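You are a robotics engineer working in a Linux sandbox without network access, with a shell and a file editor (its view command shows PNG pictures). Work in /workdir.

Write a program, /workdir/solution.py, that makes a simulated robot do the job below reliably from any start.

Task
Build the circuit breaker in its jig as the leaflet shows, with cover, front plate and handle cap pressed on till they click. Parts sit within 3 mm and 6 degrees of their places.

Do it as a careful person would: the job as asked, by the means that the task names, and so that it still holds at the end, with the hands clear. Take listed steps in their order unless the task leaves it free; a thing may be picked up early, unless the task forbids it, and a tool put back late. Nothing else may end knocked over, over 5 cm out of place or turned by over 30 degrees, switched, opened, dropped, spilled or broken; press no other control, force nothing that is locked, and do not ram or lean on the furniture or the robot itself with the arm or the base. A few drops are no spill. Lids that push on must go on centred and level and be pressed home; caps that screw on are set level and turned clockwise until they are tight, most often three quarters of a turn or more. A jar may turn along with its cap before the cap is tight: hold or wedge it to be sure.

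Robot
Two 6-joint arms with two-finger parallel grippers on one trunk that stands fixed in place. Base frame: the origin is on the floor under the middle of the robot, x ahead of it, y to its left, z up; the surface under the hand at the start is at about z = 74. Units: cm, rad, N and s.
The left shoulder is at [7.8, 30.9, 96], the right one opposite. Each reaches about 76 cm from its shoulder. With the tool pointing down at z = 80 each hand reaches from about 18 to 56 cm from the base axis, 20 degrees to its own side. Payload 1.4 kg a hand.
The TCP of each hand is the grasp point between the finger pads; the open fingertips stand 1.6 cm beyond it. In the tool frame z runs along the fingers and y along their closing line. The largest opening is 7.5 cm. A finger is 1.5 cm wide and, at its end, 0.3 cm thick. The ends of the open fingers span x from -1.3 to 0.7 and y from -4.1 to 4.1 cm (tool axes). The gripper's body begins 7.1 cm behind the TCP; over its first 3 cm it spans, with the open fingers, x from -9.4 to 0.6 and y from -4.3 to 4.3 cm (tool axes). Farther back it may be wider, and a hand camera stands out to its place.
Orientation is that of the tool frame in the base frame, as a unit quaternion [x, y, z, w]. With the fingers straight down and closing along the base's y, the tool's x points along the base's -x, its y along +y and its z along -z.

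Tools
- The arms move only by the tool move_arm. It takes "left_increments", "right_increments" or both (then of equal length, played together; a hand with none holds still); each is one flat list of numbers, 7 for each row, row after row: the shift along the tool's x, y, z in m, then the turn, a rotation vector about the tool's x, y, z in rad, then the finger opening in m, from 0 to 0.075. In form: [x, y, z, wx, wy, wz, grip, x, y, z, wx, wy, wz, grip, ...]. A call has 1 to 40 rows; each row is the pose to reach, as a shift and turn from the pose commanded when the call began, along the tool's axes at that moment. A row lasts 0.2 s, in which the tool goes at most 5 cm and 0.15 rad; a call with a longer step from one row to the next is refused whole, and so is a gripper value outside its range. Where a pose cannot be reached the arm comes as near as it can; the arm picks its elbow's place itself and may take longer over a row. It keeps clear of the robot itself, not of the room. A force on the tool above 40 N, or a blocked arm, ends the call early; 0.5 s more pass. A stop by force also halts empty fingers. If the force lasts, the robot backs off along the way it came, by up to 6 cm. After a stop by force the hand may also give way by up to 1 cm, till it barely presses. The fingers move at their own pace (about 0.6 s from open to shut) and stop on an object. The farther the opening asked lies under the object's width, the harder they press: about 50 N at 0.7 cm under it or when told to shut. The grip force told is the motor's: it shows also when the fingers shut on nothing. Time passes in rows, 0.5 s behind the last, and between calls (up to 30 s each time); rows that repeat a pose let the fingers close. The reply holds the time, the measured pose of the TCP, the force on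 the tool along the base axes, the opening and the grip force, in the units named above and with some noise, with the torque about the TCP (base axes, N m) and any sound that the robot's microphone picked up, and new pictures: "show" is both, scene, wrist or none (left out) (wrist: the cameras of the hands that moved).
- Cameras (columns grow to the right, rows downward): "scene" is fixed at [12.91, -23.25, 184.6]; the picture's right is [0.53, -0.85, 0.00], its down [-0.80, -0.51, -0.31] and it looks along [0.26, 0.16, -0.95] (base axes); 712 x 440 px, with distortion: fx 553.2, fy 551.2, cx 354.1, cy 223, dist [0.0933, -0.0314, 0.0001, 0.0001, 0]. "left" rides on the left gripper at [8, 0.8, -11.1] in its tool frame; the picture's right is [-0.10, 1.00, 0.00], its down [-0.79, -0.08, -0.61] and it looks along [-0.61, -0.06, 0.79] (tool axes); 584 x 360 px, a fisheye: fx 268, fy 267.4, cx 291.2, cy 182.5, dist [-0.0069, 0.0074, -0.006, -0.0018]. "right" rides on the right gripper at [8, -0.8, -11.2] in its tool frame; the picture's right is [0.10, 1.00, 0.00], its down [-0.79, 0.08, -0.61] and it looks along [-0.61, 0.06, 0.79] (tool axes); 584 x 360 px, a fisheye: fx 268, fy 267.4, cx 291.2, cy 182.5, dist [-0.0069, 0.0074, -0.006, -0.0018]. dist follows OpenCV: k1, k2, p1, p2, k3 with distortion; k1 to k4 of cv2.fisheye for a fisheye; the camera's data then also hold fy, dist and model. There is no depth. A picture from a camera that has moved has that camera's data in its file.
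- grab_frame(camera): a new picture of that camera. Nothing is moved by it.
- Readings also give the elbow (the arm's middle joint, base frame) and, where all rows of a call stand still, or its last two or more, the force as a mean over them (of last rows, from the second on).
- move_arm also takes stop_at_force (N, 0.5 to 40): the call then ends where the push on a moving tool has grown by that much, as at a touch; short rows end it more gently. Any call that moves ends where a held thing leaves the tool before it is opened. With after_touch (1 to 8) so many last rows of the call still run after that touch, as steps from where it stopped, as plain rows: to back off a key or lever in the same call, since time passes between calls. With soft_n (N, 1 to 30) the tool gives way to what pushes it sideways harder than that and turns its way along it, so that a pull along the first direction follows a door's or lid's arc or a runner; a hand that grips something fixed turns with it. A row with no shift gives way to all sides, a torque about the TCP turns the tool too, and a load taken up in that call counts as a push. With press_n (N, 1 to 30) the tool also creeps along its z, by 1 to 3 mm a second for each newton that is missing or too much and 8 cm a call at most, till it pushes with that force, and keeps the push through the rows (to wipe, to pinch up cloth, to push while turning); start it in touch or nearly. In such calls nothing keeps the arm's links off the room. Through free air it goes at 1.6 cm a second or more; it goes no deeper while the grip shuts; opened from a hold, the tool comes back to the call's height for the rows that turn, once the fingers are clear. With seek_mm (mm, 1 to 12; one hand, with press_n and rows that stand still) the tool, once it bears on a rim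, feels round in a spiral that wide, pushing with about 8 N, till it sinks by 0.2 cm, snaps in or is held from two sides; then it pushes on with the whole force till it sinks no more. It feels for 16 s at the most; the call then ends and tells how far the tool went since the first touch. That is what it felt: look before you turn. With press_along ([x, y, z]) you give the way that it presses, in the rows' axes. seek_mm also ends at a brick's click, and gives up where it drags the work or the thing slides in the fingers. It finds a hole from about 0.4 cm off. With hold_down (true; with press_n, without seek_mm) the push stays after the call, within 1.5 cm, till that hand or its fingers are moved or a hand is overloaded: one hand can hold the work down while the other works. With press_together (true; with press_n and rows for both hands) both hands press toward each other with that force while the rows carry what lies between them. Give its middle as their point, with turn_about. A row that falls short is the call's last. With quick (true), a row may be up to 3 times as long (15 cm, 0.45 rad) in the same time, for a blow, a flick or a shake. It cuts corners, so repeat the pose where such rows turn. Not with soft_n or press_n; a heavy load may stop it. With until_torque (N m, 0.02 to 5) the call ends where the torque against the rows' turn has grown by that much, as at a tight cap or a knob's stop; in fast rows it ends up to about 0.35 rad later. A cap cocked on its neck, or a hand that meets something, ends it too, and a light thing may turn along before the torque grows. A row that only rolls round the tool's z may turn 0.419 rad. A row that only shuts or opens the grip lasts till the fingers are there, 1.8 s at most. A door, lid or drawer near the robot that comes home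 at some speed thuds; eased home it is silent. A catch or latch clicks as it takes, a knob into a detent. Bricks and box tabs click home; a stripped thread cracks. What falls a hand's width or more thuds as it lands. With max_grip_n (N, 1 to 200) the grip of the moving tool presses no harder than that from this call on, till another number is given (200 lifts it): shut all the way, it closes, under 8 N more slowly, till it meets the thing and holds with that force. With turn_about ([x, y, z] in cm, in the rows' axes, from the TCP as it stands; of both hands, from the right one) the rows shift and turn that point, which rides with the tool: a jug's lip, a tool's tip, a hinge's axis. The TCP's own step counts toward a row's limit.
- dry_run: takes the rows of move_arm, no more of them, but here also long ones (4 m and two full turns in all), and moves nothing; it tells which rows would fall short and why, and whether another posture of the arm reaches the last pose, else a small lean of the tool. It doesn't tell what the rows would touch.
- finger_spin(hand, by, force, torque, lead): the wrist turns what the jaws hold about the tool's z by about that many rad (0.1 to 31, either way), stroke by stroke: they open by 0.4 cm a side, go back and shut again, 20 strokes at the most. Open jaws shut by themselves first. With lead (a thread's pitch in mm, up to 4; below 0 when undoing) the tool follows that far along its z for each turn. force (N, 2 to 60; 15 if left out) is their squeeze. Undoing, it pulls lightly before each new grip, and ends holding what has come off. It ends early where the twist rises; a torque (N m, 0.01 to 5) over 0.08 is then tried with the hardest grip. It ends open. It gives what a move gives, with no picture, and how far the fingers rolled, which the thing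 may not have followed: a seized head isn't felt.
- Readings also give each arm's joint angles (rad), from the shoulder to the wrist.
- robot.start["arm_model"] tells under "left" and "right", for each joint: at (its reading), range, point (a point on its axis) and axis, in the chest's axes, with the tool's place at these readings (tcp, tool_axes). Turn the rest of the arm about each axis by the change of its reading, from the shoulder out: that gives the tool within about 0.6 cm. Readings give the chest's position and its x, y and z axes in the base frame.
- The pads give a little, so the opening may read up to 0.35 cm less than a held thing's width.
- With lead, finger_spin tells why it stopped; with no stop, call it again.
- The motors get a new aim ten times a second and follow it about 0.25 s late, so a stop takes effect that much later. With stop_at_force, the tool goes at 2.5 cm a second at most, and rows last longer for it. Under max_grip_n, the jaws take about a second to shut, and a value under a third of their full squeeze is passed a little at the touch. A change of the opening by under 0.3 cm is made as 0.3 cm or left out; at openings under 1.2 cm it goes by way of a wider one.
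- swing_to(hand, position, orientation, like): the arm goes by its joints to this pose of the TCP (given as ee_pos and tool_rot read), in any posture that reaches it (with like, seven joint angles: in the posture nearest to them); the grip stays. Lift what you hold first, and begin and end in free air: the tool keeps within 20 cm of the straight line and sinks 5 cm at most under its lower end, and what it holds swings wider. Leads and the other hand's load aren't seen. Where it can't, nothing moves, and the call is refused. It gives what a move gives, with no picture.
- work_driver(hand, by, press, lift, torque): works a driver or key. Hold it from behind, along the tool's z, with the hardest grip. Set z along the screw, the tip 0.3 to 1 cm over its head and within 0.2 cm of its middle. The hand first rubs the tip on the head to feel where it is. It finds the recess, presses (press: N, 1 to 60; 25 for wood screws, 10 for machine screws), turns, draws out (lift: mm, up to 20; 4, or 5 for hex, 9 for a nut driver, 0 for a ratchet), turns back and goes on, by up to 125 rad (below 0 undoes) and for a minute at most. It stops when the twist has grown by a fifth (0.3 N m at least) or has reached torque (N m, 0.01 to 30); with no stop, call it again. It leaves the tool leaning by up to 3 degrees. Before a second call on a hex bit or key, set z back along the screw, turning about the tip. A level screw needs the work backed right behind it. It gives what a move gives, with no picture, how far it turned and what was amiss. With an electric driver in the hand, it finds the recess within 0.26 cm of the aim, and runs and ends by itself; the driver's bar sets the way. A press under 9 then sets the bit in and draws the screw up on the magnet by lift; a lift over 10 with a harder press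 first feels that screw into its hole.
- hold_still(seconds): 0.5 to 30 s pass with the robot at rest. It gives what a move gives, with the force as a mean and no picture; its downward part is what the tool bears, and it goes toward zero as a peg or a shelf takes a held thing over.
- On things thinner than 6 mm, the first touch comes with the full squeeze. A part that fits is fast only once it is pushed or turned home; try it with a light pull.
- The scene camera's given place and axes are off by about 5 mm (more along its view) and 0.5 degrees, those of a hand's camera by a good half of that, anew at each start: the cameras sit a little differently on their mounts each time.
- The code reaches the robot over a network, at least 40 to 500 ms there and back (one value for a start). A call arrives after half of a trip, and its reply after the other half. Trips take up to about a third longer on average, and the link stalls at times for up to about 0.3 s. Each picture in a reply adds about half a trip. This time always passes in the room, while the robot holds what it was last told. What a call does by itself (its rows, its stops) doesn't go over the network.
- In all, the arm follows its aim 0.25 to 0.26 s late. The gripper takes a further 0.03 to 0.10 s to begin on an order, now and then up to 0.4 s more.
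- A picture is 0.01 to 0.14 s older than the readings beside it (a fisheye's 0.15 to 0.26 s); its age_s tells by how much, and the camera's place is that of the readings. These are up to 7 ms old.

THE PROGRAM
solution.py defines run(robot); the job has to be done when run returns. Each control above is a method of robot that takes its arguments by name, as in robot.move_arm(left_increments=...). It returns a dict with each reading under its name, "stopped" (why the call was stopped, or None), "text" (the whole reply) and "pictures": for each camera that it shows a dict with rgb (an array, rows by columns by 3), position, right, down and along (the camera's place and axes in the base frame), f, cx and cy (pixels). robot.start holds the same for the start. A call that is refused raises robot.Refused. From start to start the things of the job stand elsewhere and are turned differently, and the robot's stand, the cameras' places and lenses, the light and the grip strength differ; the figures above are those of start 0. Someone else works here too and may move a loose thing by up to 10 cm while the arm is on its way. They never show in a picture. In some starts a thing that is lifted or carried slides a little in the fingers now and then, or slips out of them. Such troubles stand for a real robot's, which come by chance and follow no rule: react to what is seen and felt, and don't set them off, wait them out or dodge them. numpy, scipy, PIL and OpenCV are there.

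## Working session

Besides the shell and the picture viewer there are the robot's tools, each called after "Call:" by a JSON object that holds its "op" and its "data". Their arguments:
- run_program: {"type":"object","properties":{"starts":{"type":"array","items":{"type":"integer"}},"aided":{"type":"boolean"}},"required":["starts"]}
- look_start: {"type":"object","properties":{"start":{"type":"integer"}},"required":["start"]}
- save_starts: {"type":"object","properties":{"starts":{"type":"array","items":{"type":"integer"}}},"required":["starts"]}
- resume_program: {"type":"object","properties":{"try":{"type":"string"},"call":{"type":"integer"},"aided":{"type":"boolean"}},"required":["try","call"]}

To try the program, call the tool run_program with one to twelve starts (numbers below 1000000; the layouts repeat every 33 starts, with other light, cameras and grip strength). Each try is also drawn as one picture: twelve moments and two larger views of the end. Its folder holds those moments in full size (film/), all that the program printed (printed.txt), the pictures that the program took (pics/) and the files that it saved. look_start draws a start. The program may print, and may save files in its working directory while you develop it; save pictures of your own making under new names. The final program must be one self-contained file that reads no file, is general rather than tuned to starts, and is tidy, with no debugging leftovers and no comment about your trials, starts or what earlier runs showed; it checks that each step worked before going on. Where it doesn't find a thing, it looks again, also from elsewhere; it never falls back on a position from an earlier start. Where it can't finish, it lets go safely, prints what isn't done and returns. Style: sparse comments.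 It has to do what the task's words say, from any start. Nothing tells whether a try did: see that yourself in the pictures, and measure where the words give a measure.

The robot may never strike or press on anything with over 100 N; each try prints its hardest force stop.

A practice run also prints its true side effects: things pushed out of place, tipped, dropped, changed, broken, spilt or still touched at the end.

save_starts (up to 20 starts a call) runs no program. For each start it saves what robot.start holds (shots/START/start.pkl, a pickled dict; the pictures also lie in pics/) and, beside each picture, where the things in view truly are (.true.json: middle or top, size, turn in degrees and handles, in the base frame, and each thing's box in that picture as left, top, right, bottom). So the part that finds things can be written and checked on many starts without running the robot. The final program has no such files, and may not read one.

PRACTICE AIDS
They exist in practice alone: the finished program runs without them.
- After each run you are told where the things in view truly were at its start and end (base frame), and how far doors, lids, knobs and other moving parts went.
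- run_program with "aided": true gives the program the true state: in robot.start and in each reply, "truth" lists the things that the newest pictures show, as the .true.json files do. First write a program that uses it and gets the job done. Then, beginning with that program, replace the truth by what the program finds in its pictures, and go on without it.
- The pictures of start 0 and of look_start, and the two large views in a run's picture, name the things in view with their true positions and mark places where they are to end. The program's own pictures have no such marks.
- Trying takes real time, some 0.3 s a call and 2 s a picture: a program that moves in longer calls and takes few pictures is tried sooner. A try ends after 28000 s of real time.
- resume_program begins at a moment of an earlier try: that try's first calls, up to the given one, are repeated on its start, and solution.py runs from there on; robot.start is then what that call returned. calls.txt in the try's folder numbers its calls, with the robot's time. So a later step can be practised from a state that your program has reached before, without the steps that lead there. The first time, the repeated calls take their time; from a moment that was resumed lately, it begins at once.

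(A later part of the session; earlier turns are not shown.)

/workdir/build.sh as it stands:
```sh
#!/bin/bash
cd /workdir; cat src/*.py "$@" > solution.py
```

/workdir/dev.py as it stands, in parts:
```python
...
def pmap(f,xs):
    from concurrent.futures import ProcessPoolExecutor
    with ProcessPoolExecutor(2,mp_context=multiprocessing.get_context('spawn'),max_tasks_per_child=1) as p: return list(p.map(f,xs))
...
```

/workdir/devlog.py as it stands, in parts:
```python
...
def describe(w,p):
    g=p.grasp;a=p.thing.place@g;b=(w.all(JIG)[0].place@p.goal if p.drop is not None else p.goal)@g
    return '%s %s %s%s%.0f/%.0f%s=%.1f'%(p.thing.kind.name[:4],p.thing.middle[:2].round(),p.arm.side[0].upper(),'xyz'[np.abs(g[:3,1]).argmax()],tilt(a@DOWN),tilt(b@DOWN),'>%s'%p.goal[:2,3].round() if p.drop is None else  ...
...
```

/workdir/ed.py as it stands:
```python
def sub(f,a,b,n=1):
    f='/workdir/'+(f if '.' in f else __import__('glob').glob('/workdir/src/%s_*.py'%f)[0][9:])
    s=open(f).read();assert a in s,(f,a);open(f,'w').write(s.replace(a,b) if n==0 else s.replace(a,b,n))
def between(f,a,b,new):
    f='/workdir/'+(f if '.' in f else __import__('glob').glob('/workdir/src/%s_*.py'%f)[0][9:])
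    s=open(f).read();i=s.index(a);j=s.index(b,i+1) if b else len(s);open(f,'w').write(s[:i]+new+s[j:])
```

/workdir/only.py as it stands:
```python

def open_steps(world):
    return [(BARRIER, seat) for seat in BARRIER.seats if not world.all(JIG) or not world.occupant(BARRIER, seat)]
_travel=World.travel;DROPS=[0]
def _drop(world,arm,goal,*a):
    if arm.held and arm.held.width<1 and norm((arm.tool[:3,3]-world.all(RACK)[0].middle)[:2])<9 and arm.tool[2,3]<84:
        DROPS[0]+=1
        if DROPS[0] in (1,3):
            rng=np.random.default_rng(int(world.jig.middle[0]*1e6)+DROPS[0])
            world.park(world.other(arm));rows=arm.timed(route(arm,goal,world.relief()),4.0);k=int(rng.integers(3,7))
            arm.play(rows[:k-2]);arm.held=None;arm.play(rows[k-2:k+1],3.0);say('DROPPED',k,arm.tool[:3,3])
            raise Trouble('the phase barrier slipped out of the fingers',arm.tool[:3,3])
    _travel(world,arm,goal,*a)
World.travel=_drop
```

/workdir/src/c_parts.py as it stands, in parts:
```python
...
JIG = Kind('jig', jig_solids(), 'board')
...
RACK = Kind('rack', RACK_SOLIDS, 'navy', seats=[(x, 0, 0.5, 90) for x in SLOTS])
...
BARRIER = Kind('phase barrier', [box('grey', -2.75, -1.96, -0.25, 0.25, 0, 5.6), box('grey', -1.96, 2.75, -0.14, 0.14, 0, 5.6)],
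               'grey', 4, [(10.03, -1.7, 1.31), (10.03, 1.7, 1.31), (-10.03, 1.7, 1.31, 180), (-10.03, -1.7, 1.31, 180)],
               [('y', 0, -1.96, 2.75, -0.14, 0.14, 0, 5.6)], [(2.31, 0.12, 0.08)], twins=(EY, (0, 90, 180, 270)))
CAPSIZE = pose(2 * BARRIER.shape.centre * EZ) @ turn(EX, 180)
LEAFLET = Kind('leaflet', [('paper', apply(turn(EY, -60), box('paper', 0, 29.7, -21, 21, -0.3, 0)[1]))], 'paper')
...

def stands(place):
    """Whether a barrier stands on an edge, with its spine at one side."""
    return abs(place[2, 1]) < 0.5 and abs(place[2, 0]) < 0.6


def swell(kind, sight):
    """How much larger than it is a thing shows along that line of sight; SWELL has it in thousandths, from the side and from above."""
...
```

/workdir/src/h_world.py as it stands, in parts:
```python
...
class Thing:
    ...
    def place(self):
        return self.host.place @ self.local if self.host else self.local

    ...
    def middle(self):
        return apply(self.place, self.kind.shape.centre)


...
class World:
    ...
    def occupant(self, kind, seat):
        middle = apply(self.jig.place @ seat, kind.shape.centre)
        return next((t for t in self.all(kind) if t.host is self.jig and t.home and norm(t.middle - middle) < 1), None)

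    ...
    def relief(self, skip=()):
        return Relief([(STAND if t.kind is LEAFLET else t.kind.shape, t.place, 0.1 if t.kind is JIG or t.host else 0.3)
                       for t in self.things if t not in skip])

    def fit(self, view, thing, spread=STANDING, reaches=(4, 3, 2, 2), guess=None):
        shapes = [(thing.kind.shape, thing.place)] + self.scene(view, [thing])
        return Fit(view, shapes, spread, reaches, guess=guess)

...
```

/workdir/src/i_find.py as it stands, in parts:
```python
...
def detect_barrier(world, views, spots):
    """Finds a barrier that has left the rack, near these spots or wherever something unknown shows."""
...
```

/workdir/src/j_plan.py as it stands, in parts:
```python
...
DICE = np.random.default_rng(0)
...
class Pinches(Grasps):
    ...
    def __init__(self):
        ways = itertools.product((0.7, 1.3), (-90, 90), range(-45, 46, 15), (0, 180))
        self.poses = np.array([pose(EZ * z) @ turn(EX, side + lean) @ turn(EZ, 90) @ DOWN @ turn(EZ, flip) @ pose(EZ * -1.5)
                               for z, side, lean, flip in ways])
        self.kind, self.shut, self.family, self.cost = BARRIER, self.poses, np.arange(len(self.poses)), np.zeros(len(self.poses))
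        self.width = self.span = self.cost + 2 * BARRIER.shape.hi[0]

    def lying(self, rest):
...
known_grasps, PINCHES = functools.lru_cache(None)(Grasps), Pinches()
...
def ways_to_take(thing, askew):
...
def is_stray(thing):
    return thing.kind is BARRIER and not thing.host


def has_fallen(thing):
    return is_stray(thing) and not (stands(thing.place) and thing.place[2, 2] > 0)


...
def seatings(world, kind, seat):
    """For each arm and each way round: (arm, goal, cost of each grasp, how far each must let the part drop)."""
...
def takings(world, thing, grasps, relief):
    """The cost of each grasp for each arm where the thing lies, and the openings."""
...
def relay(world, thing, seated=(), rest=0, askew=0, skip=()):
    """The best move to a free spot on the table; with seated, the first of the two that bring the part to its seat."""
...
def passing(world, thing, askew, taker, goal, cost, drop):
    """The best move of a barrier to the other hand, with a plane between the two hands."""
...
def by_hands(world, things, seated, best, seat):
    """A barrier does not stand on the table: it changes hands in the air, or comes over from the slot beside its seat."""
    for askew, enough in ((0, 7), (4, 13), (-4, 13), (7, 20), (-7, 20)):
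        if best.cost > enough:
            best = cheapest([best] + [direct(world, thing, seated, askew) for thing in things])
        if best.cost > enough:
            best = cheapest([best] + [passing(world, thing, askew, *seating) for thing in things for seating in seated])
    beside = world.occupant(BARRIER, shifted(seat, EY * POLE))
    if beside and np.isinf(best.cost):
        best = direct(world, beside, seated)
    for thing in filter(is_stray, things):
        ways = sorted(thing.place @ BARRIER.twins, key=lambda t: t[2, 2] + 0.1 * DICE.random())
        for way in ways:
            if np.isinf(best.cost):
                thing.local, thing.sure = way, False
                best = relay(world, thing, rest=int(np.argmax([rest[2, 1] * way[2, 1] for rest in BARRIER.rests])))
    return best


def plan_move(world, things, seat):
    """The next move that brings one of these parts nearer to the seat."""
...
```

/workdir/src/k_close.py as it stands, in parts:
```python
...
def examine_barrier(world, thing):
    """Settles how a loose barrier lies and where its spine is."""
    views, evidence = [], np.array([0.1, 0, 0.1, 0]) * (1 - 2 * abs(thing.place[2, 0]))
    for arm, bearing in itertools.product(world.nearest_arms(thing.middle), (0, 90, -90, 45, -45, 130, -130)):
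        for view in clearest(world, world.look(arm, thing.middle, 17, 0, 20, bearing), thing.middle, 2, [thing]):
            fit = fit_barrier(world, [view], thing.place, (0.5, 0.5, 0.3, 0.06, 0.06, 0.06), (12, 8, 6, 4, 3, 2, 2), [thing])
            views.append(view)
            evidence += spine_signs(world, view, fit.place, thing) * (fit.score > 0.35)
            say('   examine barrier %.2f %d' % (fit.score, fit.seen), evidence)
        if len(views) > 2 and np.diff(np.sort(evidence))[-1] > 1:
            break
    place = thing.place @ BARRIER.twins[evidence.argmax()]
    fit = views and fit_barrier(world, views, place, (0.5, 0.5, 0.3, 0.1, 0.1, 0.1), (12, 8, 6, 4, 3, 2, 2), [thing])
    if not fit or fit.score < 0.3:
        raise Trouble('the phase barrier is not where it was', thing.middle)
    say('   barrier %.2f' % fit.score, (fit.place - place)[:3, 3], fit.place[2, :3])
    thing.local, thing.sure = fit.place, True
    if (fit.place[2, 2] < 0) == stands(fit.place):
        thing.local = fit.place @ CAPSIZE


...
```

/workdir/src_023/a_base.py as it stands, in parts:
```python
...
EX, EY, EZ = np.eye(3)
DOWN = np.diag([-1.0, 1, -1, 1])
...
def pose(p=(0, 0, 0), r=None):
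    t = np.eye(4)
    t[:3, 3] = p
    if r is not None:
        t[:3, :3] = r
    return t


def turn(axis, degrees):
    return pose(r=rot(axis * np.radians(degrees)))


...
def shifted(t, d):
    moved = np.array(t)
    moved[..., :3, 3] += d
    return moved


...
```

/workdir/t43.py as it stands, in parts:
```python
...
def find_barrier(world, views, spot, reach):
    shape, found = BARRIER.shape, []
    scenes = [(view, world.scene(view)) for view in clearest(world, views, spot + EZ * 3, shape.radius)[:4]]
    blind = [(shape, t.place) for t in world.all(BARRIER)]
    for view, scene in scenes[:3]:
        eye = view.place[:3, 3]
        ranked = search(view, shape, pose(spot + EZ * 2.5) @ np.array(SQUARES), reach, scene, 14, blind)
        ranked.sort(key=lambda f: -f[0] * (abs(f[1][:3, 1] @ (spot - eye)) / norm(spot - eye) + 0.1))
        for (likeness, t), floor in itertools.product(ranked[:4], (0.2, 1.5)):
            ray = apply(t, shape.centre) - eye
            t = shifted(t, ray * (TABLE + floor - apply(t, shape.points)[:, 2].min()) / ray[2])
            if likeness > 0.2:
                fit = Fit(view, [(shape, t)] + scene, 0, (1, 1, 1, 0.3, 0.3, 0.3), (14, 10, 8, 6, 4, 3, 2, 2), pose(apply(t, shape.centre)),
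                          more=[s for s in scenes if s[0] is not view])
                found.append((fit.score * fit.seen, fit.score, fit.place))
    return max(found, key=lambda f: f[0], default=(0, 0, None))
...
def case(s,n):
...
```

```bash
cd /workdir && sed -i 's/Fit(view, \[(shape, t)\] + scene, 0, /Fit(view, [(shape, t)] + scene, /' t43.py && cat > t45.py <<'E'
import dev;dev.LOUD=False
from dev import *
import t43,time
def job(c):
    w,views,spot=t43.case(*c);t0=time.time()
    w.things=[t for t in w.things if not is_stray(t)]
    n=len(w.things);detect_barrier(w,views,[spot]);t1=time.time()
    if len(w.things)==n: return '%s none %.0fs'%(c,t1-t0)
    th=w.things[-1];V=list(views)
    w.look=lambda *a:[V.pop(0)] if V else []
    out=[];dev.say=lambda *a:out.append(a)
    try: examine_barrier(w,th)
    except Trouble as e: return '%s %s'%(c,e)
    txt='%s %.0fs ev%s up%s '%(c,t1-t0,[o for o in out if 'examine' in o[0]][-1][1],th.place[2,:3].round(2))
    seat=[s for s in BARRIER.seats if not w.occupant(BARRIER,s)][0];t1=time.time()
    try: txt+=describe(w,plan_move(w,[th],seat))
    except Trouble as e: txt+=str(e)
    return txt+' %.0fs'%(time.time()-t1)
if __name__=='__main__':
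    for t in pmap(job,t43.CASES): print(t)
E
python3 t45.py 2>&1 | tail -30
```

```text
(1, 55) 10s ev[0.1 0.  0.1 0. ] up[-0.01  0.02  1.  ] phas [41. 20.] Ry40/40=3.5 2s
(1, 101) 14s ev[0.02 0.   0.02 0.  ] up[-0.41 -0.08  0.91] phas [46. 22.] Ly26/50=10.0 3s
(2, 54) 4s ev[-0.52  0.   -0.52 -1.8 ] up[-0.91  0.37 -0.18] phas [47. 25.] Lx25/32>[37. 28.]=1.6 2s
(2, 108) 11s ev[-0.08  0.   -0.08  0.  ] up[-0.1  -0.34  0.93] phas [52. 24.] Ly51/48>[38.  7.]=8.8 then phas [52. 24.] Ry39/40=0.0 4s
(3, 55) 9s ev[0.06 0.   0.06 0.  ] up[0.22 0.19 0.96] phas [39. 13.] Ry23/15=1.8 1s
(4, 54) 7s ev[ 0.09  0.    1.59 -0.6 ] up[ 0.01 -0.48  0.88] phas [48. 29.] Ly41/48=7.4 3s
(4, 145) 10s ev[-0.53  0.   -0.53 -1.8 ] up[ 0.02  0.99 -0.11] phas [49. 24.] Lx8/13>[39.  9.]=1.2 2s
(6, 55) 8s ev[-0.5  0.   1.6 -1.2] up[-0.   -0.02  1.  ] phas [48.  3.] Lx44/31>[50. 39.]=1.9 8s
(6, 100) 9s ev[ 0.25  1.5  -0.05 -0.6 ] up[-0.07 -0.65 -0.75] phas [52. 13.] Lx34/5>[44. 39.]=1.5 5s
(7, 55) 11s ev[ 0.07  0.    0.07 -0.14] up[0.17 0.19 0.97] phas [43. 19.] Ry40/32=2.4 2s
(7, 153) 14s ev[ 1.8   0.    0.09 -1.2 ] up[-0.06 -0.91 -0.41] phas [40. 21.] Lx10/9>[41.  5.]=1.2 4s
(12, 56) 8s ev[0.1 0.  0.1 0. ] up[-0.01  0.    1.  ] phas [37. 23.] Ry34/35=3.3 2s
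(12, 101) 9s ev[ 0.1   0.   -0.45  0.  ] up[ 0.03 -0.09  1.  ] phas [45. 22.] Ly42/40=3.9 2s
(19, 54) 17s ev[ 0.09  0.   -0.51  0.  ] up[ 0.07  1.   -0.04] phas [31. 35.] Lx11/14>[44. 11.]=1.3 2s
(19, 180) 16s ev[0.09 0.   0.09 0.  ] up[-0.03 -0.01  1.  ] phas [40. 31.] Ly28/30=2.0 2s
(22, 54) 4s ev[0.1 0.  0.1 0. ] up[ 0.02 -0.04  1.  ] phas [51. 29.] Ly51/50=7.8 3s
(22, 134) 6s ev[ 0.09  0.    0.06 -0.6 ] up[-0.05  0.04  1.  ] phas [47. 18.] Ly42/45=4.7 2s
(32, 68) 10s ev[0.09 0.   0.09 0.  ] up[0.04 0.01 1.  ] phas [51. 30.] Ly38/40>[46.  7.]=8.7 then phas [51. 30.] Ry47/45=0.0 3s
(32, 144) 9s ev[-1.11  1.09 -0.51  0.  ] up[ 0.71  0.71 -0.02] phas [56. 23.] Lx45/10>[43.  5.]=1.8 1s
```

```bash
cd /workdir && ./py <<'E'
import dev;dev.LOUD=False
import t43
for c in ((4,145),(6,55)):
    w,views,spot=t43.case(*c)
    w.things=[t for t in w.things if not is_stray(t)]
    detect_barrier(w,views,[spot]);th=w.things[-1];V=list(views)
    w.look=lambda *a:[V.pop(0)] if V else []
    examine_barrier(w,th);print(th.place.round(2))
    seat=[s for s in BARRIER.seats if not w.occupant(BARRIER,s)][0];print(seat[:3,3])
    seated=seatings(w,BARRIER,seat)
    first=ways_to_take(th,0);taken,op=takings(w,th,first,w.relief([th]))
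    print([np.isfinite(x).sum() for x in taken.values()],[np.isfinite(s[2]).sum() for s in seated])
    print([(t.kind.name,t.middle.round(1)) for t in w.things if not t.host or t.kind is BARRIER])
    print([passing(w,th,0,*s).cost for s in seated])
E
```

```text
[[ 1.   -0.01  0.06 49.09]
 [ 0.06 -0.11 -0.99 26.49]
 [ 0.02  0.99 -0.11 74.52]
 [ 0.    0.    0.    1.  ]]
[10.03  1.7   1.31]
[np.int64(0), np.int64(0)] [np.int64(209), np.int64(345)]
[('jig', array([45.3, -5.9, 75.8])), ('leaflet', array([73.8, -7. , 86.8])), ('contact crossbar', array([34.7, 20.7, 75.3])), ('cover', array([ 37.7, -21.8,  76.6])), ('splitter pack', array([59.2,  5.2, 76. ])), ('handle cap', array([30.7, 29.9, 74.6])), ('alarm switch', array([ 53. , -46. ,  75.1])), ('splitter pack', array([46.5,  4.9, 76. ])), ('trip unit', array([ 50. , -22.1,  76.2])), ('fixed contact', array([60.4, 13.6, 75.7])), ('trip unit', array([ 49.7, -29.4,  76.2])), ('shunt release', array([ 57.7, -31.7,  75.1])), ('fixed contact', array([34.1, 37.9, 75.7])), ('fixed contact', array([58.7, 38.6, 75.7])), ('trip unit', array([59.6, -6.1, 76.2])), ('front plate', array([ 29.8, -35.8,  74.7])), ('splitter pack', array([47.1, 37.7, 76. ])), ('rack', array([46. , 28.3, 75. ])), ('phase barrier', array([44.7, 28.3, 77.3])), ('toggle mechanism', array([45.4, 12.9, 77.7])), ('phase barrier', array([55.3, -7.9, 78.1])), ('phase barrier', array([49.3, 23.7, 74.2]))]
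[inf, inf]
[[-0.01  1.    0.02 47.62]
 [-1.   -0.01 -0.    3.1 ]
 [-0.   -0.02  1.   73.96]
 [ 0.    0.    0.    1.  ]]
[10.03 -1.7   1.31]
[np.int64(575), np.int64(406)] [np.int64(0), np.int64(364)]
[('jig', array([ 50.1, -20.5,  75.8])), ('leaflet', array([ 78. , -15.5,  86.8])), ('handle cap', array([42.3, 13.4, 74.6])), ('cover', array([ 42.4, -36.7,  76.6])), ('splitter pack', array([34.9,  2.8, 76. ])), ('contact crossbar', array([64.1, 14.8, 75.3])), ('splitter pack', array([50.4, -5.4, 76. ])), ('trip unit', array([ 34.7, -22.9,  76.2])), ('shunt release', array([ 64.7, -36.1,  75.1])), ('trip unit', array([ 59. , -47.4,  76.2])), ('fixed contact', array([ 34.5, -12.3,  75.7])), ('splitter pack', array([ 64.7, -18.2,  76. ])), ('fixed contact', array([ 64.7, -29.4,  75.7])), ('rack', array([50.8, 13.8, 75. ])), ('phase barrier', array([49.5, 13.8, 77.3])), ('phase barrier', array([52.1, 13.8, 77.3])), ('phase barrier', array([54.7, 13.8, 77.3])), ('trip unit', array([ 46. , -51.9,  76.2])), ('alarm switch', array([ 52.1, -52.2,  75.1])), ('toggle mechanism', array([55.2, -1. , 77.7])), ('front plate', array([ 37.1, -54.6,  74.7])), ('fixed contact', array([51.4, 24.6, 75.7])), ('phase barrier', array([47.7,  3.1, 76.8]))]
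[inf, inf]
```

```bash
cd /workdir && python3 - <<'E'
from ed import *
sub('j',"""        self.poses = np.array([pose(EZ * z) @ turn(EX, side + lean) @ turn(EZ, 90) @ DOWN @ turn(EZ, flip) @ pose(EZ * -1.5)
                               for z, side, lean, flip in ways])
        self.kind, self.shut, self.family, self.cost = BARRIER, self.poses, np.arange(len(self.poses)), np.zeros(len(self.poses))
""","""        poses = np.array([pose(EZ * z) @ turn(EX, side + lean) @ turn(EZ, 90) @ DOWN @ turn(EZ, flip) @ pose(EZ * -1.5)
                          for z, side, lean, flip in ways])
        self.poses, self.shut = np.vstack([poses, CAPSIZE @ poses]), np.vstack([poses, poses])
        self.kind, self.family, self.cost = BARRIER, np.arange(len(self.poses)), np.zeros(len(self.poses))
""")
sub('k',"""    thing.local, thing.sure = fit.place, True
    if (fit.place[2, 2] < 0) == stands(fit.place):
        thing.local = fit.place @ CAPSIZE
""","""    thing.local, thing.sure = fit.place if fit.place[2, 2] > 0 else fit.place @ CAPSIZE, True
""")
sub('c','''def stands(place):
    """Whether a barrier stands on an edge, with its spine at one side."""
    return abs(place[2, 1]) < 0.5 and abs(place[2, 0]) < 0.6


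''','')
sub('j',"return is_stray(thing) and not (stands(thing.place) and thing.place[2, 2] > 0)","return is_stray(thing) and (abs(thing.place[2, 1]) > 0.5 or thing.place[2, 2] < 0.7)")
sub('j',"""        ways = sorted(thing.place @ BARRIER.twins, key=lambda t: t[2, 2] + 0.1 * DICE.random())
        for way in ways:
""","""        if np.isinf(best.cost) and not has_fallen(thing):
            best = relay(world, thing, seated)
        for way in sorted(thing.place @ BARRIER.twins, key=lambda t: t[2, 2] + 0.1 * DICE.random()):
""")
sub('j','"""A barrier does not stand on the table: it changes hands in the air, or comes over from the slot beside its seat."""',
'"""A barrier changes hands in the air, or comes over from the slot beside its seat. If it has fallen askew, it is laid flat."""')
E
python3 t45.py 2>&1 | tail -30
```

```text
(1, 55) 10s ev[0.1 0.  0.1 0. ] up[-0.01  0.02  1.  ] phas [41. 20.] Ry40/40=3.5 2s
(1, 101) 14s ev[0.02 0.   0.02 0.  ] up[-0.41 -0.08  0.91] phas [46. 22.] Ly26/50=10.0 3s
(2, 54) 4s ev[-0.52  0.   -0.52 -1.8 ] up[-0.91 -0.37  0.18] phas [47. 25.] Lx39/17>[47. 36.]=1.7 2s
(2, 108) 12s ev[-0.08  0.   -0.08  0.  ] up[-0.1  -0.34  0.93] phas [52. 24.] Ly51/48>[38.  7.]=8.8 then phas [52. 24.] Ry39/40=0.0 4s
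(3, 55) 9s ev[0.06 0.   0.06 0.  ] up[0.22 0.19 0.96] phas [39. 13.] Ry23/15=1.8 1s
(4, 54) 8s ev[ 0.09  0.    1.59 -0.6 ] up[ 0.01 -0.48  0.88] phas [48. 29.] Ly41/48=7.4 3s
(4, 145) 11s ev[-0.53  0.   -0.53 -1.8 ] up[ 0.02 -0.99  0.11] phas [49. 24.] Lx8/13>[34.  3.]=1.2 4s
(6, 55) 8s ev[-0.5  0.   1.6 -1.2] up[-0.   -0.02  1.  ] phas [48.  3.] Ly10/10>[43.  5.]=3.1 8s
(6, 100) 10s ev[ 0.25  1.5  -0.05 -0.6 ] up[-0.07  0.65  0.75] phas [52. 13.] Lx49/90>[46. -7.]=8.6 then phas [52. 13.] Ry47/30=0.0 2s
(7, 55) 11s ev[ 0.07  0.    0.07 -0.14] up[0.17 0.19 0.97] phas [43. 19.] Ry40/32=2.4 1s
(7, 153) 13s ev[ 1.8   0.    0.09 -1.2 ] up[-0.06  0.91  0.41] phas [40. 21.] Lx24/90>[38. -7.]=8.2 then phas [40. 21.] Ry67/30=0.0 2s
(12, 56) 8s ev[0.1 0.  0.1 0. ] up[-0.01  0.    1.  ] phas [37. 23.] Ry34/35=3.3 2s
(12, 101) 9s ev[ 0.1   0.   -0.45  0.  ] up[ 0.03 -0.09  1.  ] phas [45. 22.] Ly42/40=3.9 2s
(19, 54) 16s ev[ 0.09  0.   -0.51  0.  ] up[ 0.07 -1.    0.04] phas [31. 35.] Lx11/14>[44. 13.]=1.3 2s
(19, 180) 16s ev[0.09 0.   0.09 0.  ] up[-0.03 -0.01  1.  ] phas [40. 31.] Ly28/30=2.0 2s
(22, 54) 5s ev[0.1 0.  0.1 0. ] up[ 0.02 -0.04  1.  ] phas [51. 29.] Ly51/50=7.8 3s
(22, 134) 6s ev[ 0.09  0.    0.06 -0.6 ] up[-0.05  0.04  1.  ] phas [47. 18.] Ly42/45=4.7 2s
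(32, 68) 10s ev[0.09 0.   0.09 0.  ] up[0.04 0.01 1.  ] phas [51. 30.] Ly38/40>[46.  7.]=8.7 then phas [51. 30.] Ry47/45=0.0 3s
(32, 144) 9s ev[-1.11  1.09 -0.51  0.  ] up[ 0.71 -0.71  0.02] phas [56. 23.] Lx45/10>[45. 31.]=1.8 1s
```

```bash
cd /workdir && ./py <<'E'
import dev;dev.LOUD=False
import t43
c=(4,145)
w,views,spot=t43.case(*c)
w.things=[t for t in w.things if not is_stray(t)]
detect_barrier(w,views,[spot]);th=w.things[-1];V=list(views)
w.look=lambda *a:[V.pop(0)] if V else []
examine_barrier(w,th)
seat=[s for s in BARRIER.seats if not w.occupant(BARRIER,s)][0]
seated=seatings(w,BARRIER,seat)
taken,op=takings(w,th,PINCHES,w.relief([th]))
print([np.isfinite(x).sum() for x in taken.values()],[np.isfinite(s[2]).sum() for s in seated])
print([passing(w,th,0,*s).cost for s in seated])
w.things=[t for t in w.things if t.kind in (JIG,RACK,LEAFLET) or t is th]
for si in range(4):
  seated=seatings(w,BARRIER,BARRIER.seats[si])
  for p in ((45,14),(35,-25)):
    r=[]
    for a in range(0,180,30):
        th.local=shifted(turn(EZ,a)@BARRIER.rests[3],(*p,74))
        r.append(min(passing(w,th,0,*s).cost for s in seated))
    print(si,p,np.array(r))
E
```

```text
[np.int64(4), np.int64(0)] [np.int64(209), np.int64(345)]
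[inf, inf]
0 (45, 14) [7.01 7.02 7.02 7.02 7.01 7.  ]
0 (35, -25) [10.05 10.23   inf   inf   inf   inf]
1 (45, 14) [7.14 7.15 7.15 7.15 7.14 7.13]
1 (35, -25) [8.87 9.06  inf  inf  inf  inf]
2 (45, 14) [6.43 6.42 6.42 6.42 6.42 6.2 ]
2 (35, -25) [8.19 8.17 8.16 8.17 8.16 8.17]
3 (45, 14) [6.4  6.4  6.4  6.4  6.4  6.18]
3 (35, -25) [8.2  8.17 8.17 8.17 8.17 8.17]
```

```bash
cd /workdir && sed -i 's/k=int(rng.integers(3,7))/k=min(int(rng.integers(3,7) if DROPS[0]==1 else rng.integers(6,12)),len(rows)-1)/' only.py && rm -f resume.txt && ./build.sh only.py devlog.py && python3 -c "import solution"
```

```text
(no output)
```

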